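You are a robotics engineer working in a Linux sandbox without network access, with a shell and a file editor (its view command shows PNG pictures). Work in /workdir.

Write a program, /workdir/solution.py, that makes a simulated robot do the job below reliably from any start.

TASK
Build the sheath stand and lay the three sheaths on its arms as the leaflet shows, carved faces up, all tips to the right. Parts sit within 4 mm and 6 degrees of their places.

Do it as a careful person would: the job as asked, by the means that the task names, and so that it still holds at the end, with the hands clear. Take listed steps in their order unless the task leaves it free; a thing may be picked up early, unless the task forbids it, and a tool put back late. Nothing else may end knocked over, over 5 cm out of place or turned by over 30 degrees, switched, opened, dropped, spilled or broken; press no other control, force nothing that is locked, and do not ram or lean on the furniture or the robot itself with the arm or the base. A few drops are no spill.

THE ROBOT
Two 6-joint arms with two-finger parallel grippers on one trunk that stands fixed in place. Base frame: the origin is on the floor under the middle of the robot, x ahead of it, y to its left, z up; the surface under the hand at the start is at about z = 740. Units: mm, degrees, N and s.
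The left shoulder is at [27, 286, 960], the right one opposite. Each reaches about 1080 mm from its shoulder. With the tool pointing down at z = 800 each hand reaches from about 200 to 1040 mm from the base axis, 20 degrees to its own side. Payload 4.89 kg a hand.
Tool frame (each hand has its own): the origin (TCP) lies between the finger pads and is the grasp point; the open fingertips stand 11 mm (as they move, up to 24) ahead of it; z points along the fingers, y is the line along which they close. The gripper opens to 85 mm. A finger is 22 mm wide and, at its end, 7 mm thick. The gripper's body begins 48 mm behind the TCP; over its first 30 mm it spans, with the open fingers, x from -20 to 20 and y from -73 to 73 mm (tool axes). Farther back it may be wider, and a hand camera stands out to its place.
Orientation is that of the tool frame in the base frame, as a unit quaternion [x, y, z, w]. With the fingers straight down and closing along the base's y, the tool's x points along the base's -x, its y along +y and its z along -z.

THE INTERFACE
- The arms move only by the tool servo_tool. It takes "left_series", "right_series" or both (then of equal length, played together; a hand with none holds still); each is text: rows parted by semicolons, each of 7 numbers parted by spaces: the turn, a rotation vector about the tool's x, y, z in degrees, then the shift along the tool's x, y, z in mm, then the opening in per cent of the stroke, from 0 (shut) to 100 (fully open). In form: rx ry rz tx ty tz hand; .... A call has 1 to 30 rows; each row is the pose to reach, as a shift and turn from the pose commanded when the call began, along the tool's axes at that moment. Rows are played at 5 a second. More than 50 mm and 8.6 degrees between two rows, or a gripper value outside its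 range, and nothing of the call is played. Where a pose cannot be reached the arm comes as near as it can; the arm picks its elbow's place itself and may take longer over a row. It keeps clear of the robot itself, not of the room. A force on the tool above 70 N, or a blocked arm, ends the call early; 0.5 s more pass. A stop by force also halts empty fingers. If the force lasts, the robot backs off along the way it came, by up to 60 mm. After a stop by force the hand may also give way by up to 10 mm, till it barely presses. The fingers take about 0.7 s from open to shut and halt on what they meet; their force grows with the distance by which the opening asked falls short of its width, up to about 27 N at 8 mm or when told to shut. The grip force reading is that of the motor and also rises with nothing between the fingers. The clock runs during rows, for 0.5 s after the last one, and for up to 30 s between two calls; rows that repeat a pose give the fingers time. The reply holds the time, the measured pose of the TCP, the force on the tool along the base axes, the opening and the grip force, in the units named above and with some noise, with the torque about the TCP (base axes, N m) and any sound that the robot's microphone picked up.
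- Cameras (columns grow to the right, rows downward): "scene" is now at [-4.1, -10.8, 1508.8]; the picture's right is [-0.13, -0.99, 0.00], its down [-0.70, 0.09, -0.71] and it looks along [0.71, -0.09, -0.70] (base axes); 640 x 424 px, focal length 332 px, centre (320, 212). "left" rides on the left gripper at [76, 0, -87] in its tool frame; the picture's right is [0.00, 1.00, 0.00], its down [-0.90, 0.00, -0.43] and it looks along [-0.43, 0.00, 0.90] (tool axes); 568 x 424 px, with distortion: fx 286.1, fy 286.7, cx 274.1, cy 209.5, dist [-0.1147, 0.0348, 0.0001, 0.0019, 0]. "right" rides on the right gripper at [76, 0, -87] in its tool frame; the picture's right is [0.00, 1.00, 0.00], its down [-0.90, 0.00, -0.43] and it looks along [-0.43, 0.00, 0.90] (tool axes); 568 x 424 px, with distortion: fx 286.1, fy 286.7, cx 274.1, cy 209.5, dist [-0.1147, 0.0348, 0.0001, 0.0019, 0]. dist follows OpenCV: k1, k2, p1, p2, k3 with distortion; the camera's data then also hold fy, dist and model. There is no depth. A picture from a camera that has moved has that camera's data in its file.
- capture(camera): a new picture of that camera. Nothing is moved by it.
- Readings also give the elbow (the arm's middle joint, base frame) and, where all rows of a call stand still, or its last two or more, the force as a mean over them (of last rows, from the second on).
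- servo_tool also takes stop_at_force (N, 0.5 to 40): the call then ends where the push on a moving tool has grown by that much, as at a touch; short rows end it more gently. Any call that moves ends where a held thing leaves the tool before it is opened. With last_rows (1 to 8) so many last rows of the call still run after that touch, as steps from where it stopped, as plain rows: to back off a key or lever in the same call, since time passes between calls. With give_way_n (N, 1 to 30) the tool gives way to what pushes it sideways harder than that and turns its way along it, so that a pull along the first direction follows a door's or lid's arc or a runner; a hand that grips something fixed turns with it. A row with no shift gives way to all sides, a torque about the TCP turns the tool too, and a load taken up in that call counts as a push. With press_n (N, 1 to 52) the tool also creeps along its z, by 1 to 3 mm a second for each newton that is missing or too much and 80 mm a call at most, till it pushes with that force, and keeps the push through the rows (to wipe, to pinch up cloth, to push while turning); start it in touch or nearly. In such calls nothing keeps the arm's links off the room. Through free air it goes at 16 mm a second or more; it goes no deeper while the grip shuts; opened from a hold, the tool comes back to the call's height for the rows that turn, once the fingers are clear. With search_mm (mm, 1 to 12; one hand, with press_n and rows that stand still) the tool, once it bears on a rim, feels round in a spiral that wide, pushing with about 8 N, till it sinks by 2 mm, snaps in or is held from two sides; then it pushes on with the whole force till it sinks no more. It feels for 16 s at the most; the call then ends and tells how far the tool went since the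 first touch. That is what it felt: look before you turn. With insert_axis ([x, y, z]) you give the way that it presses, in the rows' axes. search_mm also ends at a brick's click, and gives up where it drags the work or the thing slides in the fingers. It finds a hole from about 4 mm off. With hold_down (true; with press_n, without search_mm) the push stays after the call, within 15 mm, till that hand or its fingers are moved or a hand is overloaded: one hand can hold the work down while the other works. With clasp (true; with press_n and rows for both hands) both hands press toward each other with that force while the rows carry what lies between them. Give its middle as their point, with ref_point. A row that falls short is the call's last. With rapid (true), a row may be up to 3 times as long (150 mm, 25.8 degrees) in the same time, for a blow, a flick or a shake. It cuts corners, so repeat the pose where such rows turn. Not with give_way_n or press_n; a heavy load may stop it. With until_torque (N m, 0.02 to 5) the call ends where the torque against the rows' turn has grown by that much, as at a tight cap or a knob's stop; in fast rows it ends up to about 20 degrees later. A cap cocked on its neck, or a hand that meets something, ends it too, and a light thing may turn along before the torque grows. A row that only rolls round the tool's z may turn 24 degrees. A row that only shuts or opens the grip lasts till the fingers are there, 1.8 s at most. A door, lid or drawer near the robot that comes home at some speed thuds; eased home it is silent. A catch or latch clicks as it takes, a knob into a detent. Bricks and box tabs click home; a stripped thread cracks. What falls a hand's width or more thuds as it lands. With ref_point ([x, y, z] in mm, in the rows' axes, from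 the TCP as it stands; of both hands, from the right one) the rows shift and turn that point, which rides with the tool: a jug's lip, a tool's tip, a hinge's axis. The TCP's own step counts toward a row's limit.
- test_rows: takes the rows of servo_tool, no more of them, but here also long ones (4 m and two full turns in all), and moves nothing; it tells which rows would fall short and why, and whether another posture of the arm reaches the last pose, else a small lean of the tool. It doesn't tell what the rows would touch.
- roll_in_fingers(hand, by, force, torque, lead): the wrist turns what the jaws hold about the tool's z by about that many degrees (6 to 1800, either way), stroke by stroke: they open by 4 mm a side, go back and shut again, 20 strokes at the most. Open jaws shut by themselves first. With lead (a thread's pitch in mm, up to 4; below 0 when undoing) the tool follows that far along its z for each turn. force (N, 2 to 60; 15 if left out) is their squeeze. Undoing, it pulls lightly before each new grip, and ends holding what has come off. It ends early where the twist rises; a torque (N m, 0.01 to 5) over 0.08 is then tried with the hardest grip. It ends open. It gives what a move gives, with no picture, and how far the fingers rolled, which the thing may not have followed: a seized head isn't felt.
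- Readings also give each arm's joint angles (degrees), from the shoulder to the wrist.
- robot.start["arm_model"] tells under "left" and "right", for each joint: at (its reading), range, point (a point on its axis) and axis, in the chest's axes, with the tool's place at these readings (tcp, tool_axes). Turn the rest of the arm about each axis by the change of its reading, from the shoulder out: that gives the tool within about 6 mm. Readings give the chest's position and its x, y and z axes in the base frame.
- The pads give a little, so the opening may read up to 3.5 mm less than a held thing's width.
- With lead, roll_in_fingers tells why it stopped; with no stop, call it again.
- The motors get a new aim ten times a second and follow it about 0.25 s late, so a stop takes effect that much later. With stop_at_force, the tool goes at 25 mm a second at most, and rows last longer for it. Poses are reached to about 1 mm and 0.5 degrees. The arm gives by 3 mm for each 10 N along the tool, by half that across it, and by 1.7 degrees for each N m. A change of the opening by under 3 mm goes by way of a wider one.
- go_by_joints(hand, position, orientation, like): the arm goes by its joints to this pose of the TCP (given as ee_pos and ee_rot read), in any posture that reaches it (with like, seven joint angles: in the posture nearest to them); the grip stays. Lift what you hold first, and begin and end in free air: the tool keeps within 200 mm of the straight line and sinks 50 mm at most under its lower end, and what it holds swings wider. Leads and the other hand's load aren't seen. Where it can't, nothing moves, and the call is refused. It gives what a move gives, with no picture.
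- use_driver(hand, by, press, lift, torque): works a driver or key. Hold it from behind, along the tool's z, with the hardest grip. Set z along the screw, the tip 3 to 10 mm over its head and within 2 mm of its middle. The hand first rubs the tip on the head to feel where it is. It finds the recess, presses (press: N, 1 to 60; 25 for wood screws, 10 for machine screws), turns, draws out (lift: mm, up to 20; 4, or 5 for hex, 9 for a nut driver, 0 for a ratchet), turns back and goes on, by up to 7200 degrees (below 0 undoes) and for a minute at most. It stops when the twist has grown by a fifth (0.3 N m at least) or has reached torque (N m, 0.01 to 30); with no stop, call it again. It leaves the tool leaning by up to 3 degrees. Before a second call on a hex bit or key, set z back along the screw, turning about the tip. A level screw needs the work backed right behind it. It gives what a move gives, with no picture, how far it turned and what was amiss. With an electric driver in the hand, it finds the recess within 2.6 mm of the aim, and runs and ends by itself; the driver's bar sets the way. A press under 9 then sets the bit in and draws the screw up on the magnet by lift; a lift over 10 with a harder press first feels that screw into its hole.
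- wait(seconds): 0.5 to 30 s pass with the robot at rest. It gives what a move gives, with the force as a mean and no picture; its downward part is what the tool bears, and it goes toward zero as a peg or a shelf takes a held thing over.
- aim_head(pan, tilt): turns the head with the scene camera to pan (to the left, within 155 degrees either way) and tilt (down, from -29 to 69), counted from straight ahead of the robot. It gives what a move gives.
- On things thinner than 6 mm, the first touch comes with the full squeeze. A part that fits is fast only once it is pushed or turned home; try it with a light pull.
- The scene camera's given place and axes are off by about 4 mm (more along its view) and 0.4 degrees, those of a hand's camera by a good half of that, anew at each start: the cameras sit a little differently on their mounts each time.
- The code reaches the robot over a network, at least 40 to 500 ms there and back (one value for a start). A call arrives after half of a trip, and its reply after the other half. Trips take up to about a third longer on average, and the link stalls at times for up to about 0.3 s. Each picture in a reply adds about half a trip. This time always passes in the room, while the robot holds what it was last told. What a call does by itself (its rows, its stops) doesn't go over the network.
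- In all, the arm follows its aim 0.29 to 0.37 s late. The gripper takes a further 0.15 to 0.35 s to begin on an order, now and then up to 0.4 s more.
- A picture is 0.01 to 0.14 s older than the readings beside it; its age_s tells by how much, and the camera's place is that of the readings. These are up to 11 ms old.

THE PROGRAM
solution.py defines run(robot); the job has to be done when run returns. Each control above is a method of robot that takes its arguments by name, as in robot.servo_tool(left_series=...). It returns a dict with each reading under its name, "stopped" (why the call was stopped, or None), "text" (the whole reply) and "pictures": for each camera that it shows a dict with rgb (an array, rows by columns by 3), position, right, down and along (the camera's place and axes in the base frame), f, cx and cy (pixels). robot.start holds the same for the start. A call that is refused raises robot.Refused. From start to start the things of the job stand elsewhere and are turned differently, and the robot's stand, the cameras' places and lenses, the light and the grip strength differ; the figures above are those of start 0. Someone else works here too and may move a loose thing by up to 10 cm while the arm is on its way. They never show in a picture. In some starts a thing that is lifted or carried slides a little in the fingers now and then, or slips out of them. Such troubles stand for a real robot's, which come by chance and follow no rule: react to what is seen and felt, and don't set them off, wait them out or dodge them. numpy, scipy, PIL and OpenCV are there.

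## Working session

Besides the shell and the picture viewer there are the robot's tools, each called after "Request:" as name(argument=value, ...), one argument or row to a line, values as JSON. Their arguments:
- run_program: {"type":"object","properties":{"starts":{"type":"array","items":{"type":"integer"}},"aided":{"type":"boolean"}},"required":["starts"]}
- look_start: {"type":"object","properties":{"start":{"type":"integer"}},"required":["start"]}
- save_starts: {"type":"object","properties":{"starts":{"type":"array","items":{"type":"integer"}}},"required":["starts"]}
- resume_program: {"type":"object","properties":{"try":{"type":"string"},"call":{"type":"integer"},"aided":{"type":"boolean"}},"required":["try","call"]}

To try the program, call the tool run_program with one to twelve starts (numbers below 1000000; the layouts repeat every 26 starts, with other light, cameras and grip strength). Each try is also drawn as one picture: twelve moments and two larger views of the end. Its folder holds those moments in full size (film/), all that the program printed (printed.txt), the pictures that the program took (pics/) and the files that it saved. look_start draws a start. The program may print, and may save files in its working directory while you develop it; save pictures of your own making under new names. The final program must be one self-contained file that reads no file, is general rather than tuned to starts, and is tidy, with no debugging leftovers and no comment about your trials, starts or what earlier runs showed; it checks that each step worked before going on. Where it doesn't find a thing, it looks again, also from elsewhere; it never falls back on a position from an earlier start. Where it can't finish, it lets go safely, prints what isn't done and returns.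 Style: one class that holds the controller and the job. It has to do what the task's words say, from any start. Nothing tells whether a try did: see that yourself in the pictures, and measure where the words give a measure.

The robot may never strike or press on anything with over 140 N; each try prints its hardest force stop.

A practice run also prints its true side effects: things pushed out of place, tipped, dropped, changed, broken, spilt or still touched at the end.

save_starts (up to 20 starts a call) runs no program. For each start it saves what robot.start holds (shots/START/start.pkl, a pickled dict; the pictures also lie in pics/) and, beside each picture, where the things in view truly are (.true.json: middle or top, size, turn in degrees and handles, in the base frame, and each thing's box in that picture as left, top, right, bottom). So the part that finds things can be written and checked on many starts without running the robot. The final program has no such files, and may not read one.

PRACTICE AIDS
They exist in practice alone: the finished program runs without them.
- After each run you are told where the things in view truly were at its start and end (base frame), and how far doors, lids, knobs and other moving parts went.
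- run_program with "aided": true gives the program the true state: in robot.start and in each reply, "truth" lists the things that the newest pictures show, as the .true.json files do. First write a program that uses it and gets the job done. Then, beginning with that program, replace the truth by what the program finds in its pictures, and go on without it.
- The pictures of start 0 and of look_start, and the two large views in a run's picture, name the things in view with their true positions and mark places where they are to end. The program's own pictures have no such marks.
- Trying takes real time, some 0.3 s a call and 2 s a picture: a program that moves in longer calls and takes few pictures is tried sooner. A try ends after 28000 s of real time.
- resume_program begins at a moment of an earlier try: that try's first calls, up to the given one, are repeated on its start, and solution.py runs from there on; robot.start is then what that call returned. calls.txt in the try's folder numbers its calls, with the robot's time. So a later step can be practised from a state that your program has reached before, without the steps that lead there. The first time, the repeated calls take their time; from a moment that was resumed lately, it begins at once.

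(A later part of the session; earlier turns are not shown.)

Request:
run_program(
  starts=[27,29,33,34,36,37,38,42,46,47,31,51],
  aided=true,
)

```text
start 27: the program ran to its end; ended at 930 s after 446 calls; force stops 0; side effects: none; picture: runs/017_start27/film.png
truly, at the start (base frame, mm): stand base middle [988.0, -81.0, 754.0], turned -71.0 degrees; stand upright middle [824.0, 121.0, 750.0], turned 103.0 degrees; brass finial middle [961.0, 274.0, 755.0], turned 60.0 degrees; stand arm middle [789.0, 17.0, 751.0], turned 145.0 degrees; stand arm middle [795.0, -56.0, 751.0], turned -96.0 degrees; stand arm middle [707.0, -64.0, 751.0], turned 6.0 degrees; stand upright middle [845.0, 205.0, 750.0], turned 82.0 degrees; brass finial middle [1093.0, 303.0, 755.0], turned -48.0 degrees; stand arm middle [794.0, -205.0, 751.0], turned -77.0 degrees; stand arm middle [789.0, -130.0, 751.0], turned -151.0 degrees; stand arm middle [749.0, -257.0, 751.0], turned -99.0 degrees; stand rail middle [859.0, 356.0, 753.0], turned -59.0 degrees; dark finished sheath middle [949.0, -505.0, 750.0], turned -170.0 degrees; red finished sheath middle [845.0, -325.0, 750.0], turned -174.0 degrees; pale finished sheath middle [861.0, -406.0, 750.0], turned 176.0 degrees
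truly, at the end (base frame, mm): stand base middle [920.0, -102.0, 754.0], turned -81.0 degrees; stand upright middle [935.0, -23.0, 861.0], turned -81.0 degrees; brass finial middle [923.0, -25.0, 977.0], turned 34.0 degrees; stand arm middle [911.0, -179.0, 928.0], turned -80.0 degrees; stand arm middle [887.0, -31.0, 928.0], turned -81.0 degrees; stand arm middle [887.0, -31.0, 873.0], turned -80.0 degrees; stand upright middle [960.0, -171.0, 861.0], turned -81.0 degrees; brass finial middle [948.0, -173.0, 978.0], turned -152.0 degrees; stand arm middle [887.0, -31.0, 818.0], turned -81.0 degrees; stand arm middle [911.0, -179.0, 873.0], turned -80.0 degrees; stand arm middle [912.0, -179.0, 818.0], turned -81.0 degrees; stand rail middle [961.0, -94.0, 950.0], turned -81.0 degrees; dark finished sheath middle [895.0, -105.0, 829.0], turned -80.0 degrees; red finished sheath middle [894.0, -106.0, 884.0], turned -82.0 degrees; pale finished sheath middle [894.0, -105.0, 939.0], turned -81.0 degrees
.65/0.7 part [-0.31  6.4   5.61] [-17.99   0.28   0.77]
        truth-mine [ 0.32 -0.43  0.1 ] tilt 18
   inspect [894s c438 v126 cpu235] 0.71/0.8
      pale sheath True [-0.46  0.6   0.03 -0.46  0.    0.02] [ 1.25 -0.02 -0.64]
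        truth-mine [0.4  0.33 0.65] tilt 2 true off seat [-1.1  -0.15  0.8 ] dyaw 0.0
   inspect [919s c444 v128 cpu247] 0.61/0.9
      upright True [ 0.19  0.97 -0.01] [ 0.06 -0.04  0.04]
        truth-mine [-0.14 -0.07 -0.18] tilt 0 true off seat [-0.68 -0.83  0.  ] dyaw 0.0
      upright True [ 0.07  0.59 -0.  ] [-0.    0.   -0.19]
        truth-mine [ 0.39 -0.17 -0.13] tilt 0 true off seat [-0.59  0.71  0.  ] dyaw 0.0
      rail True [ 0.68 -0.68  0.05  0.68 -0.88  0.21] [-1.14 -0.1  -0.23]
        truth-mine [-0.87 -0.22  0.  ] tilt 0 true off seat [-1.49 -0.35  0.3 ] dyaw 0.0
      arm True [ 0.25  0.83 -0.04] [ 2.72  0.56 -0.96]
        truth-mine [-0.29 -0.11 -0.69] tilt 2 true off seat [-0.29 -0.19 -1.6 ] dyaw 0.0
      arm True [ 0.57  1.2  -0.92] [ 2.09 -0.46 -0.59]
        truth-mine [-0.13  0.02 -0.02] tilt 2 true off seat [-0.2   1.35 -1.6 ] dyaw 0.0
      arm True [-0.68  1.25 -2.21] [0.91 0.16 1.  ]
        truth-mine [-0.65 -0.41  0.81] tilt 2 true off seat [-0.29 -0.19 -1.6 ] dyaw 1.0
      arm True [ 0.68  0.7  -1.67] [ 0.9   0.42 -0.54]
        truth-mine [-0.69  0.28  0.28] tilt 2 true off seat [-0.36  0.37 -1.6 ] dyaw 1.0
      arm True [-0.73  1.26 -0.77] [ 2.24  1.04 -0.25]
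        truth-mine [-0.45 -0.88 -0.13] tilt 2 true off seat [-0.29 -0.19 -1.6 ] dyaw 0.0
      arm True [-0.08  0.66 -0.95] [2.23 0.06 0.21]
        truth-mine [-0.52 -0.17  0.06] tilt 2 true off seat [-0.36  0.37 -1.6 ] dyaw 1.0
      finial True [-0.22 -0.03 -0.08] [0.23 0.53 0.07]
        truth-mine [-0.15 -0.25 -0.78] tilt 0 true off seat [-0.58 -0.99 -0.7 ] dyaw 115.0
      finial True [-0.71 -0.21 -0.16] [-0.31  1.02 -0.22]
        truth-mine [-0.36 -0.13  0.34] tilt 0 true off seat [-0.49  0.55  0.3 ] dyaw -71.0
      dark sheath True [-0.9   0.33  0.03 -0.91  1.24  0.09] [ 0.85 -0.06  0.56]
        truth-mine [ 0.25 -0.29  0.63] tilt 2 true off seat [-0.95  0.84  0.8 ] dyaw 1.0
      red sheath True [-0.58  0.69  0.07 -0.59 -0.45  0.09] [ 0.74 -0.04 -0.98]
        truth-mine [-0.11 -0.86  0.61] tilt 2 true off seat [-0.12 -0.31  0.8 ] dyaw -1.0
      pale sheath True [-1.08  0.45  0.32 -1.08 -0.04  0.39] [ 2.14 -0.08 -0.46]
        truth-mine [-0.07 -0.35  0.33] tilt 2 true off seat [-1.1  -0.15  0.8 ] dyaw 0.0
The stand is built.

start 29: the program ran to its end; ended at 1106 s after 502 calls; force stops 0; side effects: none; picture: runs/017_start29/film.png
truly, at the start (base frame, mm): stand base middle [948.0, 76.0, 754.0], turned -99.0 degrees; stand upright middle [798.0, 278.0, 750.0], turned 97.0 degrees; brass finial middle [949.0, 280.0, 755.0], turned 29.0 degrees; stand arm middle [788.0, 176.0, 751.0], turned 30.0 degrees; stand arm middle [646.0, 112.0, 751.0], turned 173.0 degrees; stand arm middle [756.0, 102.0, 751.0], turned -87.0 degrees; stand upright middle [764.0, 363.0, 750.0], turned 80.0 degrees; brass finial middle [819.0, 50.0, 755.0], turned 14.0 degrees; stand arm middle [676.0, 9.0, 751.0], turned -157.0 degrees; stand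 arm middle [860.0, -98.0, 751.0], turned -98.0 degrees; stand arm middle [758.0, -71.0, 751.0], turned 80.0 degrees; stand rail middle [801.0, 508.0, 753.0], turned 164.0 degrees; dark finished sheath middle [816.0, -432.0, 750.0], turned -78.0 degrees; red finished sheath middle [862.0, -166.0, 750.0], turned 178.0 degrees; pale finished sheath middle [795.0, -242.0, 750.0], turned 180.0 degrees
truly, at the end (base frame, mm): stand base middle [904.0, 61.0, 754.0], turned -90.0 degrees; stand upright middle [933.0, 135.0, 861.0], turned -90.0 degrees; brass finial middle [920.0, -15.0, 978.0], turned 23.0 degrees; stand arm middle [883.0, -13.0, 928.0], turned -92.0 degrees; stand arm middle [883.0, 136.0, 818.0], turned -91.0 degrees; stand arm middle [884.0, 135.0, 873.0], turned -90.0 degrees; stand upright middle [932.0, -15.0, 861.0], turned -91.0 degrees; brass finial middle [921.0, 135.0, 977.0], turned 26.0 degrees; stand arm middle [883.0, -14.0, 818.0], turned -90.0 degrees; stand arm middle [884.0, 135.0, 928.0], turned -90.0 degrees; stand arm middle [883.0, -13.0, 873.0], turned -92.0 degrees; stand rail middle [946.0, 60.0, 950.0], turned 89.0 degrees; dark finished sheath middle [880.0, 60.0, 829.0], turned -90.0 degrees; red finished sheath middle [878.0, 60.0, 884.0], turned -89.0 degrees; pale finished sheath middle [878.0, 60.0, 939.0], turned -90.0 degrees
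w 1.0
      pale sheath True [0.57 0.21 0.25 0.57 0.2  0.33] [1.52 0.24 0.1 ]
        truth-mine [-0.21 -0.53 -0.34] tilt 2 true off seat [1.  0.  0.8] dyaw 0.0
   inspect [1077s c494 v146 cpu308] 0.63/0.3
      arm True [ 0.67  0.71 -1.29] [ 2.21 -0.77  0.87]
        truth-mine [-0.12 -0.44  0.09] tilt 2 true off seat [ 1.   1.3 -1.6] dyaw 0.0
   inspect [1096s c500 v148 cpu315] 0.44/0.9 0.59/0.9 0.59/0.9 0.58/0.9 0.27/0.9 0.23/0.9
      upright True [ 0.94 -0.08 -0.02] [0.06 0.02 0.1 ]
        truth-mine [ 0.4   0.16 -0.47] tilt 0 true off seat [1. 1. 0.] dyaw 0.0
      upright True [ 0.12 -0.01 -0.03] [-0.05  0.11 -0.33]
        truth-mine [ 0.44 -0.57 -1.24] tilt 0 true off seat [1. 0. 0.] dyaw -1.0
      rail True [ 0.11 -0.28 -0.52  0.11 -0.52 -0.59] [-0.79 -0.24 -0.05]
        truth-mine [-0.54 -0.54 -0.01] tilt 0 true off seat [ 1.  -0.1  0.3] dyaw 179.0
      arm True [ 0.4  -0.14 -0.69] [ 2.32  0.39 -1.  ]
        truth-mine [-0.14  1.05 -0.47] tilt 2 true off seat [ 0.   0.3 -1.6] dyaw -1.0
      arm True [ 0.65  0.91 -0.91] [ 2.64  0.11 -0.51]
        truth-mine [-0.04  0.47 -0.95] tilt 2 true off seat [ 0.   0.3 -1.6] dyaw 0.0
      arm True [ 0.26  0.44 -0.92] [1.38 0.5  0.49]
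        truth-mine [ 0.33  0.21 -0.59] tilt 2 true off seat [ 1.   1.3 -1.6] dyaw 0.0
      arm True [ 0.6   0.7  -2.09] [ 0.51 -1.2  -2.2 ]
        truth-mine [ 0.05  0.55 -0.55] tilt 2 true off seat [-1.   0.3 -1.6] dyaw -2.0
      arm True [ 0.63  0.43 -1.54] [0.41 0.46 0.24]
        truth-mine [ 0.39  0.22 -0.34] tilt 2 true off seat [ 1.   1.3 -1.6] dyaw 0.0
      arm True [ 0.51  0.76 -1.83] [ 1.1  -0.72 -2.51]
        truth-mine [-0.02  0.19 -0.6 ] tilt 2 true off seat [-1.   0.3 -1.6] dyaw -2.0
      finial True [ 0.03  0.48 -0.29] [ 0.51  0.33 -0.08]
        truth-mine [ 0.14 -0.41 -0.87] tilt 0 true off seat [ 1.   1.  -0.7] dyaw 116.0
      finial True [ 0.51  0.12 -0.26] [ 0.42  0.3  -0.33]
        truth-mine [ 0.33 -0.58 -0.69] tilt 0 true off seat [1.  0.  0.3] dyaw 113.0
      dark sheath True [ 0.81  1.05 -0.13  0.81  1.19  0.03] [0.72 0.18 0.15]
        truth-mine [0.79 0.19 0.02] tilt 2 true off seat [1.  2.  0.8] dyaw 0.0
      red sheath True [ 1.12 -0.62  0.03  1.11  0.64  0.08] [0.02 0.26 1.05]
        truth-mine [-0.07  0.26 -0.09] tilt 2 true off seat [1.  0.  0.8] dyaw 1.0
      pale sheath True [0.58 0.13 0.12 0.58 0.12 0.18] [1.55 0.26 0.12]
        truth-mine [-0.17 -0.5  -0.18] tilt 2 true off seat [1.  0.  0.8] dyaw 0.0
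The stand is built.

start 33: the program ran to its end; ended at 907 s after 437 calls; force stops 0; side effects: none; picture: runs/017_start33/film.png
truly, at the start (base frame, mm): stand base middle [893.0, 19.0, 754.0], turned 171.0 degrees; stand upright middle [711.0, 330.0, 750.0], turned 97.0 degrees; brass finial middle [1009.0, 402.0, 755.0], turned -162.0 degrees; stand arm middle [775.0, 177.0, 751.0], turned 3.0 degrees; stand arm middle [661.0, 183.0, 751.0], turned -92.0 degrees; stand arm middle [740.0, 246.0, 751.0], turned -93.0 degrees; stand upright middle [790.0, 411.0, 750.0], turned 84.0 degrees; brass finial middle [874.0, 314.0, 755.0], turned 10.0 degrees; stand arm middle [664.0, 109.0, 751.0], turned -131.0 degrees; stand arm middle [693.0, 31.0, 751.0], turned -93.0 degrees; stand arm middle [663.0, -60.0, 751.0], turned 144.0 degrees; stand rail middle [778.0, 572.0, 753.0], turned -137.0 degrees; dark finished sheath middle [762.0, -322.0, 750.0], turned -24.0 degrees; red finished sheath middle [874.0, -124.0, 750.0], turned -179.0 degrees; pale finished sheath middle [810.0, -202.0, 750.0], turned -180.0 degrees
truly, at the end (base frame, mm): stand base middle [891.0, 79.0, 754.0], turned -91.0 degrees; stand upright middle [920.0, 154.0, 861.0], turned -91.0 degrees; brass finial middle [906.0, 3.0, 978.0], turned 171.0 degrees; stand arm middle [869.0, 4.0, 928.0], turned -90.0 degrees; stand arm middle [870.0, 3.0, 873.0], turned -88.0 degrees; stand arm middle [872.0, 154.0, 818.0], turned -90.0 degrees; stand upright middle [918.0, 3.0, 861.0], turned -90.0 degrees; brass finial middle [908.0, 153.0, 978.0], turned 8.0 degrees; stand arm middle [871.0, 154.0, 873.0], turned -91.0 degrees; stand arm middle [870.0,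 3.0, 818.0], turned -90.0 degrees; stand arm middle [872.0, 154.0, 928.0], turned -91.0 degrees; stand rail middle [933.0, 79.0, 950.0], turned 89.0 degrees; dark finished sheath middle [866.0, 79.0, 829.0], turned -91.0 degrees; red finished sheath middle [865.0, 79.0, 884.0], turned -91.0 degrees; pale finished sheath middle [865.0, 79.0, 939.0], turned -91.0 degrees
  0.27] [ 1.    0.28 -0.18]
        truth-mine [0.15 0.38 1.1 ] tilt 2 true off seat [0.45 0.   0.8 ] dyaw 0.0
   inspect [876s c429 v136 cpu216] 0.63/0.4
      arm True [0.08 1.18 0.1 ] [ 1.64  1.33 -0.28]
        truth-mine [-0.47  0.31 -0.18] tilt 2 true off seat [ 0.34  0.99 -1.6 ] dyaw 0.0
   inspect [895s c435 v138 cpu224] 0.52/0.9 0.35/0.9 0.53/0.9 0.50/0.9 0.29/0.9 0.41/0.9
      upright True [ 0.84 -0.14 -0.01] [0.03 0.06 0.29]
        truth-mine [-0.47  1.    0.93] tilt 0 true off seat [-0.49 -0.31  0.  ] dyaw 0.0
      upright True [ 0.64 -1.51 -0.01] [-0.01  0.16  0.73]
        truth-mine [ 0.28 -0.12  0.18] tilt 0 true off seat [0.52 0.32 0.  ] dyaw 1.0
      rail True [ 0.56 -0.09  0.31  0.56 -0.12 -0.12] [-0.83  0.05 -0.51]
        truth-mine [-0.28  0.12  0.76] tilt 0 true off seat [-0.73 -0.11  0.3 ] dyaw 180.0
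      arm True [-0.24  1.16  0.81] [1.29 1.09 0.73]
        truth-mine [-0.3   0.92 -0.98] tilt 2 true off seat [ 0.34  0.99 -1.6 ] dyaw 1.0
      arm True [-1.18  1.26  0.33] [1.75 0.31 1.43]
        truth-mine [ 0.39 -0.78 -1.09] tilt 2 true off seat [ 1.35  1.63 -1.6 ] dyaw 1.0
      arm True [-0.16  0.71  0.84] [ 1.73  0.7  -0.32]
        truth-mine [-0.8   0.38 -0.84] tilt 2 true off seat [ 0.36 -0.01 -1.6 ] dyaw 0.0
      arm True [-0.76  1.39  0.4 ] [ 2.17 -0.32  2.79]
        truth-mine [ 0.28 -0.   -1.  ] tilt 2 true off seat [ 1.35  1.63 -1.6 ] dyaw 3.0
      arm True [-0.11  1.25  0.69] [ 1.74  0.85 -0.47]
        truth-mine [-0.3   0.15 -0.69] tilt 2 true off seat [ 0.34  0.99 -1.6 ] dyaw 0.0
      arm True [-1.04  0.25 -0.12] [1.72 0.9  0.73]
        truth-mine [ 0.41 -0.12 -0.64] tilt 2 true off seat [ 0.37  0.61 -1.6 ] dyaw 1.0
      finial True [-0.49 -0.03  0.11] [-0.73 -0.65  0.3 ]
        truth-mine [-0.33  0.05  1.13] tilt 0 true off seat [ 0.71 -0.29  0.3 ] dyaw 99.0
      finial True [0.31 0.11 0.02] [-0.86  0.08  0.72]
        truth-mine [0.26 0.02 0.46] tilt 0 true off seat [0.73 0.32 0.3 ] dyaw 262.0
      dark sheath True [ 0.07  1.22 -0.01  0.07  1.05  0.08] [ 1.02  0.21 -0.65]
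        truth-mine [-0.24  1.1   1.34] tilt 2 true off seat [0.44 1.   0.8 ] dyaw 0.0
      red sheath True [-0.08  0.02  0.18 -0.09  0.35  0.18] [-0.75  0.29 -0.25]
        truth-mine [-0.27  0.76  1.19] tilt 2 true off seat [0.45 0.   0.8 ] dyaw 0.0
      pale sheath True [-0.15 -0.53  0.17 -0.15 -0.09  0.18] [ 1.46  0.28 -0.16]
        truth-mine [0.24 0.52 1.2 ] tilt 2 true off seat [0.45 0.   0.8 ] dyaw 0.0
The stand is built.

start 34: the program ran to its end; ended at 1132 s after 488 calls; force stops 0; side effects: none; picture: runs/017_start34/film.png
truly, at the start (base frame, mm): stand base middle [897.0, 120.0, 754.0], turned -2.0 degrees; stand upright middle [748.0, 268.0, 750.0], turned 102.0 degrees; brass finial middle [1048.0, 325.0, 755.0], turned -82.0 degrees; stand arm middle [665.0, 189.0, 751.0], turned -86.0 degrees; stand arm middle [651.0, 109.0, 751.0], turned -83.0 degrees; stand arm middle [701.0, 78.0, 751.0], turned -92.0 degrees; stand upright middle [741.0, 389.0, 750.0], turned 84.0 degrees; brass finial middle [979.0, 254.0, 755.0], turned -101.0 degrees; stand arm middle [653.0, 21.0, 751.0], turned -79.0 degrees; stand arm middle [787.0, -45.0, 751.0], turned -103.0 degrees; stand arm middle [681.0, -49.0, 751.0], turned -116.0 degrees; stand rail middle [709.0, 491.0, 753.0], turned -11.0 degrees; dark finished sheath middle [865.0, -430.0, 750.0], turned -120.0 degrees; red finished sheath middle [762.0, -113.0, 750.0], turned -1.0 degrees; pale finished sheath middle [875.0, -213.0, 750.0], turned 168.0 degrees
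truly, at the end (base frame, mm): stand base middle [859.0, 80.0, 754.0], turned -91.0 degrees; stand upright middle [889.0, 154.0, 861.0], turned -91.0 degrees; brass finial middle [874.0, 4.0, 978.0], turned -112.0 degrees; stand arm middle [840.0, 155.0, 873.0], turned -91.0 degrees; stand arm middle [837.0, 4.0, 818.0], turned -90.0 degrees; stand arm middle [838.0, 4.0, 928.0], turned -91.0 degrees; stand upright middle [886.0, 4.0, 861.0], turned -90.0 degrees; brass finial middle [876.0, 154.0, 978.0], turned -104.0 degrees; stand arm middle [840.0, 155.0, 928.0], turned -91.0 degrees; stand arm middle [838.0, 5.0, 873.0], turned -90.0 degrees; stand arm middle [840.0, 155.0, 818.0], turned -91.0 degrees; stand rail middle [901.0, 79.0, 950.0], turned -91.0 degrees; dark finished sheath middle [832.0, 80.0, 829.0], turned -91.0 degrees; red finished sheath middle [833.0, 80.0, 884.0], turned -91.0 degrees; pale finished sheath middle [833.0, 80.0, 939.0], turned -92.0 degrees
] [ 0.87  0.06 -0.38]
        truth-mine [-0.3   0.3   0.44] tilt 2 true off seat [0.45 0.   0.8 ] dyaw -1.0
   inspect [1103s c480 v139 cpu268] 0.67/0.3
      arm True [-0.52  0.82 -0.49] [ 1.85 -0.39  0.38]
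        truth-mine [ 0.01 -0.82 -0.24] tilt 2 true off seat [ 0.34  0.99 -1.6 ] dyaw 0.0
   inspect [1122s c486 v141 cpu273] 0.56/0.9 0.33/0.9 0.55/0.9 0.51/0.9 0.26/0.9 0.39/0.9
      upright True [ 0.24  0.55 -0.01] [ 0.05 -0.01  0.14]
        truth-mine [ 0.02 -0.22  0.06] tilt 0 true off seat [0.49 0.7  0.  ] dyaw 0.0
      upright True [ 0.44  0.12 -0.01] [0.02 0.03 0.59]
        truth-mine [-0.23 -0.01 -0.11] tilt 0 true off seat [0.52 0.32 0.  ] dyaw 1.0
      rail True [-0.48  0.11 -0.02 -0.48  0.21  0.04] [ 0.81  0.01 -0.06]
        truth-mine [-0.66 -0.55  0.23] tilt 0 true off seat [ 0.27 -0.09  0.3 ] dyaw 0.0
      arm True [-0.01  0.62  0.04] [2.48 0.72 0.24]
        truth-mine [-0.32  0.25 -0.54] tilt 2 true off seat [ 0.34  0.99 -1.6 ] dyaw 0.0
      arm True [ 0.28  0.99 -0.45] [1.99 0.44 0.35]
        truth-mine [-0.93 -0.04 -0.41] tilt 2 true off seat [ 1.37  0.63 -1.6 ] dyaw 1.0
      arm True [ 0.14  0.87 -0.08] [ 2.11  0.11 -0.02]
        truth-mine [-0.44  0.21 -0.56] tilt 2 true off seat [ 0.34  0.99 -1.6 ] dyaw 0.0
      arm True [-0.47  0.64 -0.87] [1.1  0.27 0.72]
        truth-mine [ 0.51  0.32 -0.33] tilt 2 true off seat [ 0.36  1.61 -1.6 ] dyaw 1.0
      arm True [ 0.11  0.94 -0.29] [ 1.7   0.38 -0.22]
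        truth-mine [-0.38  0.05 -0.5 ] tilt 2 true off seat [ 0.34  0.99 -1.6 ] dyaw 0.0
      arm True [-0.23  1.24 -0.31] [1.82 0.09 0.3 ]
        truth-mine [ 0.06 -0.65 -0.62] tilt 2 true off seat [ 1.35  1.63 -1.6 ] dyaw 0.0
      finial True [ 0.45 -0.04  0.57] [0.74 0.65 0.05]
        truth-mine [-0.53  0.   -0.18] tilt 0 true off seat [ 0.71 -0.29  0.3 ] dyaw -13.0
      finial True [-0.01 -0.26  0.2 ] [0.47 0.5  0.68]
        truth-mine [ 0.34 -0.26  0.02] tilt 0 true off seat [0.73 0.32 0.3 ] dyaw -21.0
      dark sheath True [ 0.02 -0.78  0.02  0.02 -0.81  0.2 ] [ 0.28 -0.08 -0.18]
        truth-mine [-0.9   0.42  0.8 ] tilt 2 true off seat [ 0.47 -1.    0.8 ] dyaw 0.0
      red sheath True [ 0.06 -0.47  0.34  0.06 -0.16  0.46] [ 0.67 -0.03  0.08]
        truth-mine [-0.23  0.42  0.51] tilt 2 true off seat [0.45 0.   0.8 ] dyaw 0.0
      pale sheath True [-0.2  -0.15  0.34 -0.21 -0.75  0.38] [ 1.61  0.02 -0.6 ]
        truth-mine [0.03 0.1  0.55] tilt 2 true off seat [0.45 0.   0.8 ] dyaw -1.0
The stand is built.

start 36: the program ran to its end; ended at 996 s after 455 calls; force stops 0; side effects: none; picture: runs/017_start36/film.png
truly, at the start (base frame, mm): stand base middle [911.0, 94.0, 754.0], turned 55.0 degrees; stand upright middle [762.0, 328.0, 750.0], turned 99.0 degrees; brass finial middle [630.0, 537.0, 755.0], turned -168.0 degrees; stand arm middle [708.0, 225.0, 751.0], turned -108.0 degrees; stand arm middle [648.0, 171.0, 751.0], turned -77.0 degrees; stand arm middle [670.0, 121.0, 751.0], turned -94.0 degrees; stand upright middle [743.0, 415.0, 750.0], turned 85.0 degrees; stand arm middle [665.0, 75.0, 751.0], turned 80.0 degrees; stand arm middle [695.0, 33.0, 751.0], turned -85.0 degrees; stand arm middle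 [692.0, -27.0, 751.0], turned -108.0 degrees; stand rail middle [845.0, 271.0, 753.0], turned 179.0 degrees; dark finished sheath middle [812.0, -390.0, 750.0], turned -152.0 degrees; red finished sheath middle [754.0, -124.0, 750.0], turned -170.0 degrees; pale finished sheath middle [745.0, -237.0, 750.0], turned -5.0 degrees
truly, at the end (base frame, mm): stand base middle [875.0, 99.0, 754.0], turned -89.0 degrees; stand upright middle [902.0, 175.0, 861.0], turned -89.0 degrees; brass finial middle [892.0, 24.0, 978.0], turned -112.0 degrees; stand arm middle [853.0, 174.0, 818.0], turned -89.0 degrees; stand arm middle [855.0, 23.0, 873.0], turned -88.0 degrees; stand arm middle [853.0, 174.0, 873.0], turned -88.0 degrees; stand upright middle [904.0, 24.0, 861.0], turned -89.0 degrees; brass finial middle [890.0, 174.0, 978.0], turned 84.0 degrees; stand arm middle [855.0, 23.0, 928.0], turned -89.0 degrees; stand arm middle [853.0, 175.0, 928.0], turned -90.0 degrees; stand arm middle [854.0, 23.0, 818.0], turned -88.0 degrees; stand rail middle [917.0, 100.0, 950.0], turned 91.0 degrees; dark finished sheath middle [848.0, 100.0, 829.0], turned -90.0 degrees; red finished sheath middle [849.0, 99.0, 884.0], turned -90.0 degrees; pale finished sheath middle [847.0, 100.0, 939.0], turned -90.0 degrees
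mine [-1.72  0.76  0.7 ] tilt 2 true off seat [-1.49 -1.98  0.8 ] dyaw -1.0
   inspect [967s c447 v135 cpu239] 0.81/0.5
      arm True [ 0.01  1.2  -0.15] [ 1.91 -0.44  0.77]
        truth-mine [-0.77 -0.67 -0.75] tilt 2 true off seat [ 0.64 -0.02 -1.6 ] dyaw 0.0
   inspect [985s c453 v137 cpu247] 0.58/0.9 0.42/1.0 0.56/0.9 0.48/1.0 0.27/0.9 0.26/1.0
      upright True [-0.26  0.38 -0.  ] [ 0.01 -0.   -0.01]
        truth-mine [-0.54  0.61 -0.01] tilt 0 true off seat [-0.52  0.32  0.  ] dyaw 0.0
      upright True [ 0.16  0.35 -0.03] [-0.   -0.06  0.76]
        truth-mine [-0.08 -0.04 -0.06] tilt 0 true off seat [ 0.49 -0.31  0.  ] dyaw 0.0
      rail True [-0.16  0.52 -0.77 -0.16  0.28 -0.59] [ 0.65 -0.11 -0.18]
        truth-mine [-0.75  0.29  0.94] tilt 0 true off seat [-0.27 -0.09  0.3 ] dyaw 180.0
      arm True [ 0.16  0.82 -0.01] [ 1.92 -0.29  0.62]
        truth-mine [-1.03  0.51 -0.84] tilt 2 true off seat [-0.37  0.61 -1.6 ] dyaw 0.0
      arm True [-1.11  0.04 -1.1 ] [0.96 0.7  1.79]
        truth-mine [-0.81 -0.49 -0.16] tilt 2 true off seat [ 0.62 -1.02 -1.6 ] dyaw 1.0
      arm True [ 0.58  1.4  -0.57] [ 1.55  0.87 -0.01]
        truth-mine [-1.57  0.71 -0.42] tilt 2 true off seat [-0.37  0.61 -1.6 ] dyaw 1.0
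      arm True [-0.81  0.57 -1.2 ] [ 0.42 -0.42  1.56]
        truth-mine [-0.33 -0.43 -0.28] tilt 2 true off seat [ 0.64 -0.02 -1.6 ] dyaw 1.0
      arm True [ 0.33  0.52 -0.88] [ 0.32  0.24 -1.21]
        truth-mine [-0.7   0.96 -0.57] tilt 2 true off seat [-1.37  0.63 -1.6 ] dyaw -1.0
      arm True [-0.94  1.03 -1.95] [-0.82  1.05  1.76]
        truth-mine [-0.81 -0.5   0.02] tilt 2 true off seat [ 0.64 -0.02 -1.6 ] dyaw 0.0
      finial True [ 0.47 -0.49  0.39] [-0.53  0.7   0.02]
        truth-mine [ 0.2  -0.06 -0.09] tilt 0 true off seat [0.27 0.31 0.3 ] dyaw 173.0
      finial True [-0.03  0.38  0.24] [-0.26  0.51  0.78]
        truth-mine [0.21 0.42 0.01] tilt 0 true off seat [ 0.29 -0.31  0.3 ] dyaw -23.0
      dark sheath True [-1.27  0.03 -0.24 -1.27 -0.47 -0.12] [-0.03 -0.06 -0.39]
        truth-mine [-1.11  0.47  0.98] tilt 2 true off seat [-1.47 -0.98  0.8 ] dyaw -1.0
      red sheath True [-0.5   0.45  0.01 -0.51 -0.16  0.08] [ 0.03 -0.02 -0.47]
        truth-mine [-0.44  0.17  0.76] tilt 2 true off seat [-0.45  0.    0.8 ] dyaw -1.0
      pale sheath True [-0.92 -1.52  0.34 -0.92 -2.05  0.6 ] [ 0.21 -0.17 -0.41]
        truth-mine [-0.47  0.72  0.34] tilt 2 true off seat [-1.49 -1.98  0.8 ] dyaw -1.0
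The stand is built.

start 37: the program ran to its end; ended at 2922 s after 1447 calls; force stops 0; side effects: st finial1 on the floor; picture: runs/017_start37/film.png
truly, at the start (base frame, mm): stand base middle [891.0, 20.0, 754.0], turned -41.0 degrees; stand upright middle [745.0, 218.0, 750.0], turned 99.0 degrees; brass finial middle [677.0, 397.0, 755.0], turned -88.0 degrees; stand arm middle [690.0, 135.0, 751.0], turned -42.0 degrees; stand arm middle [666.0, 73.0, 751.0], turned -88.0 degrees; stand arm middle [656.0, 11.0, 751.0], turned -89.0 degrees; stand upright middle [763.0, 296.0, 750.0], turned 81.0 degrees; brass finial middle [976.0, 270.0, 755.0], turned 76.0 degrees; stand arm middle [664.0, -22.0, 751.0], turned -86.0 degrees; stand arm middle [675.0, -93.0, 751.0], turned -173.0 degrees; stand arm middle [640.0, -162.0, 751.0], turned -6.0 degrees; stand rail middle [870.0, 492.0, 753.0], turned -113.0 degrees; dark finished sheath middle [833.0, -405.0, 750.0], turned -162.0 degrees; red finished sheath middle [800.0, -183.0, 750.0], turned -177.0 degrees; pale finished sheath middle [746.0, -275.0, 750.0], turned -175.0 degrees
truly, at the end (base frame, mm): stand base middle [861.0, 20.0, 754.0], turned -89.0 degrees; stand upright middle [888.0, 95.0, 861.0], turned -89.0 degrees; brass finial middle [876.0, 95.0, 978.0], turned -39.0 degrees; stand arm middle [842.0, -56.0, 819.0], turned -88.0 degrees; stand arm middle [840.0, 94.0, 874.0], turned -88.0 degrees; stand arm middle [842.0, -56.0, 874.0], turned -88.0 degrees; stand upright middle [890.0, -55.0, 861.0], turned -89.0 degrees; brass finial middle [480.0, -699.0, 11.0], turned 148.0 degrees; stand arm middle [840.0, 94.0, 929.0], turned -89.0 degrees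; stand arm middle [840.0, 94.0, 819.0], turned -88.0 degrees; stand arm middle [842.0, -56.0, 929.0], turned -89.0 degrees; stand rail middle [903.0, 21.0, 950.0], turned 91.0 degrees; dark finished sheath middle [833.0, -405.0, 750.0], turned -162.0 degrees; red finished sheath middle [800.0, -183.0, 750.0], turned -177.0 degrees; pale finished sheath middle [746.0, -275.0, 750.0], turned -175.0 degrees
nt', 'travel', 'follow', 'servo'] 0.69/1.0
Trouble: the finial slipped out of the left hand
!!! [626s c313 v108 cpu185] the finial was not found ['advance', 'look_around'] 0.47/0.6
Trouble: the finial was not found
!!! [759s c375 v137 cpu240] the finial was not found ['advance', 'look_around'] 0.49/0.6
Trouble: the finial was not found
!!! [889s c437 v166 cpu294] the finial was not found ['advance', 'look_around'] 0.49/0.6
Trouble: the finial was not found
!!! [1011s c499 v195 cpu340] the finial was not found ['advance', 'look_around'] 0.48/0.6
Trouble: the finial was not found
!!! [1136s c561 v224 cpu388] the finial was not found ['advance', 'look_around'] 0.48/0.6
Trouble: the finial was not found
!!! [1251s c623 v253 cpu427] the finial was not found ['advance', 'look_around'] 0.48/0.6
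Trouble: the finial was not found
!!! [1365s c685 v282 cpu463] the finial was not found ['advance', 'look_around'] 0.50/0.6
Trouble: the finial was not found
!!! [1487s c747 v311 cpu507] the finial was not found ['advance', 'look_around'] 0.50/0.6
Trouble: the finial was not found
!!! [1618s c809 v340 cpu557] the finial was not found ['advance', 'look_around'] 0.49/0.6
Trouble: the finial was not found
!!! [1742s c871 v369 cpu606] the finial was not found ['advance', 'look_around'] 0.48/0.6
Trouble: the finial was not found
!!! [1870s c933 v398 cpu655] the finial was not found ['advance', 'look_around'] 0.50/0.6
Trouble: the finial was not found
!!! [2002s c995 v427 cpu708] the finial was not found ['advance', 'look_around'] 
Trouble: the finial was not found
!!! [2132s c1057 v456 cpu757] the finial was not found ['advance', 'look_around'] 0.50/0.6
Trouble: the finial was not found
!!! [2260s c1119 v485 cpu807] the finial was not found ['advance', 'look_around'] 0.49/0.6
Trouble: the finial was not found
!!! [2391s c1181 v514 cpu860] the finial was not found ['advance', 'look_around'] 0.48/0.6
Trouble: the finial was not found
!!! [2515s c1243 v543 cpu907] the finial was not found ['advance', 'look_around'] 0.51/0.6
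Trouble: the finial was not found
!!! [2638s c1305 v572 cpu954] the finial was not found ['advance', 'look_around'] 0.50/0.6
Trouble: the finial was not found
!!! [2758s c1367 v601 cpu999] the finial was not found ['advance', 'look_around'] 0.50/0.6
Trouble: the finial was not found
!!! [2884s c1429 v630 cpu1050] the finial was not found ['advance', 'look_around'] 0.51/0.6
Trouble: the finial was not found
Not done: finial, dark sheath, red sheath, pale sheath

start 38: the program ran to its end; ended at 628 s after 324 calls; force stops 0; side effects: none; picture: runs/017_start38/film.png
truly, at the start (base frame, mm): stand base middle [930.0, 26.0, 754.0], turned 104.0 degrees; stand upright middle [721.0, 219.0, 750.0], turned 93.0 degrees; brass finial middle [742.0, 482.0, 755.0], turned -113.0 degrees; stand arm middle [624.0, 128.0, 751.0], turned -80.0 degrees; stand arm middle [752.0, 136.0, 751.0], turned -85.0 degrees; stand arm middle [769.0, 8.0, 751.0], turned -121.0 degrees; stand upright middle [745.0, 322.0, 750.0], turned 92.0 degrees; brass finial middle [960.0, 367.0, 755.0], turned 27.0 degrees; stand arm middle [631.0, 7.0, 751.0], turned 164.0 degrees; stand arm middle [727.0, -52.0, 751.0], turned -107.0 degrees; stand arm middle [735.0, -169.0, 751.0], turned 174.0 degrees; stand rail middle [745.0, 402.0, 753.0], turned 5.0 degrees; dark finished sheath middle [884.0, -458.0, 750.0], turned -35.0 degrees; red finished sheath middle [895.0, -201.0, 750.0], turned 179.0 degrees; pale finished sheath middle [763.0, -273.0, 750.0], turned -180.0 degrees
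truly, at the end (base frame, mm): stand base middle [930.0, 26.0, 754.0], turned 104.0 degrees; stand upright middle [721.0, 219.0, 750.0], turned 93.0 degrees; brass finial middle [742.0, 482.0, 755.0], turned -113.0 degrees; stand arm middle [624.0, 128.0, 751.0], turned -80.0 degrees; stand arm middle [752.0, 136.0, 751.0], turned -85.0 degrees; stand arm middle [769.0, 8.0, 751.0], turned -121.0 degrees; stand upright middle [745.0, 322.0, 750.0], turned 92.0 degrees; brass finial middle [960.0, 367.0, 755.0], turned 27.0 degrees; stand arm middle [631.0, 7.0, 751.0], turned 164.0 degrees; stand arm middle [727.0, -52.0, 751.0], turned -107.0 degrees; stand arm middle [735.0, -169.0, 751.0], turned 174.0 degrees; stand rail middle [745.0, 402.0, 753.0], turned 5.0 degrees; dark finished sheath middle [884.0, -458.0, 750.0], turned -35.0 degrees; red finished sheath middle [895.0, -201.0, 750.0], turned 179.0 degrees; pale finished sheath middle [763.0, -273.0, 750.0], turned -180.0 degrees
e_site', 'put_aside', 'set_down', 'set_down'] 0.87/1.0 0.85/1.0 0.84/1.0 0.78/1.0 0.81/1.0 0.80/1.0
Trouble: no way to move the upright
SET DOWN upright [354s c178 v68 cpu141]
!!! [354s c178 v68 cpu142] no way to move the upright ['advance', 'prepare_site', 'put_aside', 'set_down', 'set_down'] 0.87/1.0 0.84/1.0 0.84/1.0 0.80/1.0 0.79/1.0 0.79/1.0
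Trouble: no way to move the upright
SET DOWN upright [382s c194 v74 cpu149]
!!! [382s c194 v74 cpu149] no way to move the upright ['advance', 'prepare_site', 'put_aside', 'set_down', 'set_down'] 0.87/1.0 0.86/1.0 0.84/1.0 0.78/1.0 0.81/1.0 0.80/1.0
Trouble: no way to move the upright
SET DOWN upright [412s c210 v80 cpu157]
!!! [412s c210 v80 cpu157] no way to move the upright ['advance', 'prepare_site', 'put_aside', 'set_down', 'set_down'] 0.88/1.0 0.84/1.0 0.84/1.0 0.79/1.0 0.79/1.0 0.80/1.0
Trouble: no way to move the upright
SET DOWN upright [444s c226 v86 cpu167]
!!! [444s c226 v86 cpu167] no way to move the upright ['advance', 'prepare_site', 'put_aside', 'set_down', 'set_down'] 0.88/1.0 0.84/1.0 0.84/1.0 0.77/1.0 0.80/1.0 0.80/1.0
Trouble: no way to move the upright
SET DOWN upright [476s c242 v92 cpu173]
!!! [476s c242 v92 cpu173] no way to move the upright ['advance', 'prepare_site', 'put_aside', 'set_down', 'set_down'] 0.86/1.0 0.85/1.0 0.84/1.0 0.78/1.0 0.81/1.0 0.80/1.0
Trouble: no way to move the upright
SET DOWN upright [504s c258 v98 cpu181]
!!! [504s c258 v98 cpu181] no way to move the upright ['advance', 'prepare_site', 'put_aside', 'set_down', 'set_down'] 0.87/1.0 0.86/1.0 0.84/1.0 0.75/1.0 0.80/1.0 0.79/1.0
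Trouble: no way to move the upright
SET DOWN upright [533s c274 v104 cpu187]
!!! [533s c274 v104 cpu188] no way to move the upright ['advance', 'prepare_site', 'put_aside', 'set_down', 'set_down'] 0.87/1.0 0.86/1.0 0.84/1.0 0.79/1.0 0.80/1.0 0.80/1.0
Trouble: no way to move the upright
SET DOWN upright [560s c290 v110 cpu196]
!!! [560s c290 v110 cpu196] no way to move the upright ['advance', 'prepare_site', 'put_aside', 'set_down', 'set_down'] 0.87/1.0 0.86/1.0 0.85/1.0 0.76/1.0 0.81/1.0 0.79/1.0
Trouble: no way to move the upright
SET DOWN upright [591s c306 v116 cpu204]
!!! [591s c306 v116 cpu205] no way to move the upright ['advance', 'prepare_site', 'put_aside', 'set_down', 'set_down'] 0.87/1.0 0.84/1.0 0.84/1.0 0.80/1.0 0.80/1.0 0.80/1.0
Trouble: no way to move the upright
Not done: upright, upright, rail, arm, arm, arm, arm, arm, arm, finial, finial, dark sheath, red sheath, pale sheath

start 42: the program ran to its end; ended at 1410 s after 559 calls; force stops 0; side effects: none; picture: runs/017_start42/film.png
truly, at the start (base frame, mm): stand base middle [940.0, 48.0, 754.0], turned 83.0 degrees; stand upright middle [741.0, 280.0, 750.0], turned 99.0 degrees; brass finial middle [778.0, -70.0, 755.0], turned -26.0 degrees; stand arm middle [636.0, 160.0, 751.0], turned 44.0 degrees; stand arm middle [819.0, 94.0, 751.0], turned 165.0 degrees; stand arm middle [730.0, 79.0, 751.0], turned -76.0 degrees; stand upright middle [769.0, 392.0, 750.0], turned 90.0 degrees; brass finial middle [982.0, 345.0, 755.0], turned 65.0 degrees; stand arm middle [663.0, 31.0, 751.0], turned -93.0 degrees; stand arm middle [709.0, -96.0, 751.0], turned -2.0 degrees; stand arm middle [647.0, -113.0, 751.0], turned -117.0 degrees; stand rail middle [879.0,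 548.0, 753.0], turned -150.0 degrees; dark finished sheath middle [818.0, -347.0, 750.0], turned -5.0 degrees; red finished sheath middle [773.0, -180.0, 750.0], turned -179.0 degrees; pale finished sheath middle [719.0, -255.0, 750.0], turned 174.0 degrees
truly, at the end (base frame, mm): stand base middle [801.0, 19.0, 754.0], turned -80.0 degrees; stand upright middle [815.0, 98.0, 861.0], turned -80.0 degrees; brass finial middle [829.0, -52.0, 978.0], turned -168.0 degrees; stand arm middle [794.0, -59.0, 928.0], turned -79.0 degrees; stand arm middle [767.0, 89.0, 928.0], turned -80.0 degrees; stand arm middle [767.0, 90.0, 873.0], turned -79.0 degrees; stand upright middle [842.0, -50.0, 861.0], turned -80.0 degrees; brass finial middle [803.0, 96.0, 978.0], turned 65.0 degrees; stand arm middle [794.0, -58.0, 873.0], turned -80.0 degrees; stand arm middle [767.0, 89.0, 818.0], turned -79.0 degrees; stand arm middle [794.0, -58.0, 818.0], turned -80.0 degrees; stand rail middle [842.0, 27.0, 950.0], turned 100.0 degrees; dark finished sheath middle [776.0, 15.0, 829.0], turned -79.0 degrees; red finished sheath middle [776.0, 14.0, 884.0], turned -78.0 degrees; pale finished sheath middle [776.0, 14.0, 939.0], turned -80.0 degrees
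4] [-17.85   0.29   0.85]
        truth-mine [ 0.14 -0.4  -0.14] tilt 18
   inspect [1380s c551 v153 cpu449] 0.37/0.8 0.60/0.8 0.37/0.8 0.46/0.8 0.31/0.8 0.31/0.8
      pale sheath True [ 0.35 -0.11  0.17  0.35  0.04  0.2 ] [ 1.02  0.09 -0.32]
        truth-mine [ 0.75 -0.5   0.49] tilt 2 true off seat [0.58 0.51 0.8 ] dyaw 0.0
   inspect [1400s c557 v155 cpu457] 0.46/0.9 0.44/0.9 0.46/0.9 0.46/1.0 0.19/0.9 0.28/1.0
      upright True [ 0.18  0.37 -0.01] [0.01 0.02 0.17]
        truth-mine [0.17 0.12 0.  ] tilt 0 true off seat [-0.37 -0.49  0.  ] dyaw 0.0
      upright True [ 0.22  0.02 -0.03] [0.03 0.04 0.62]
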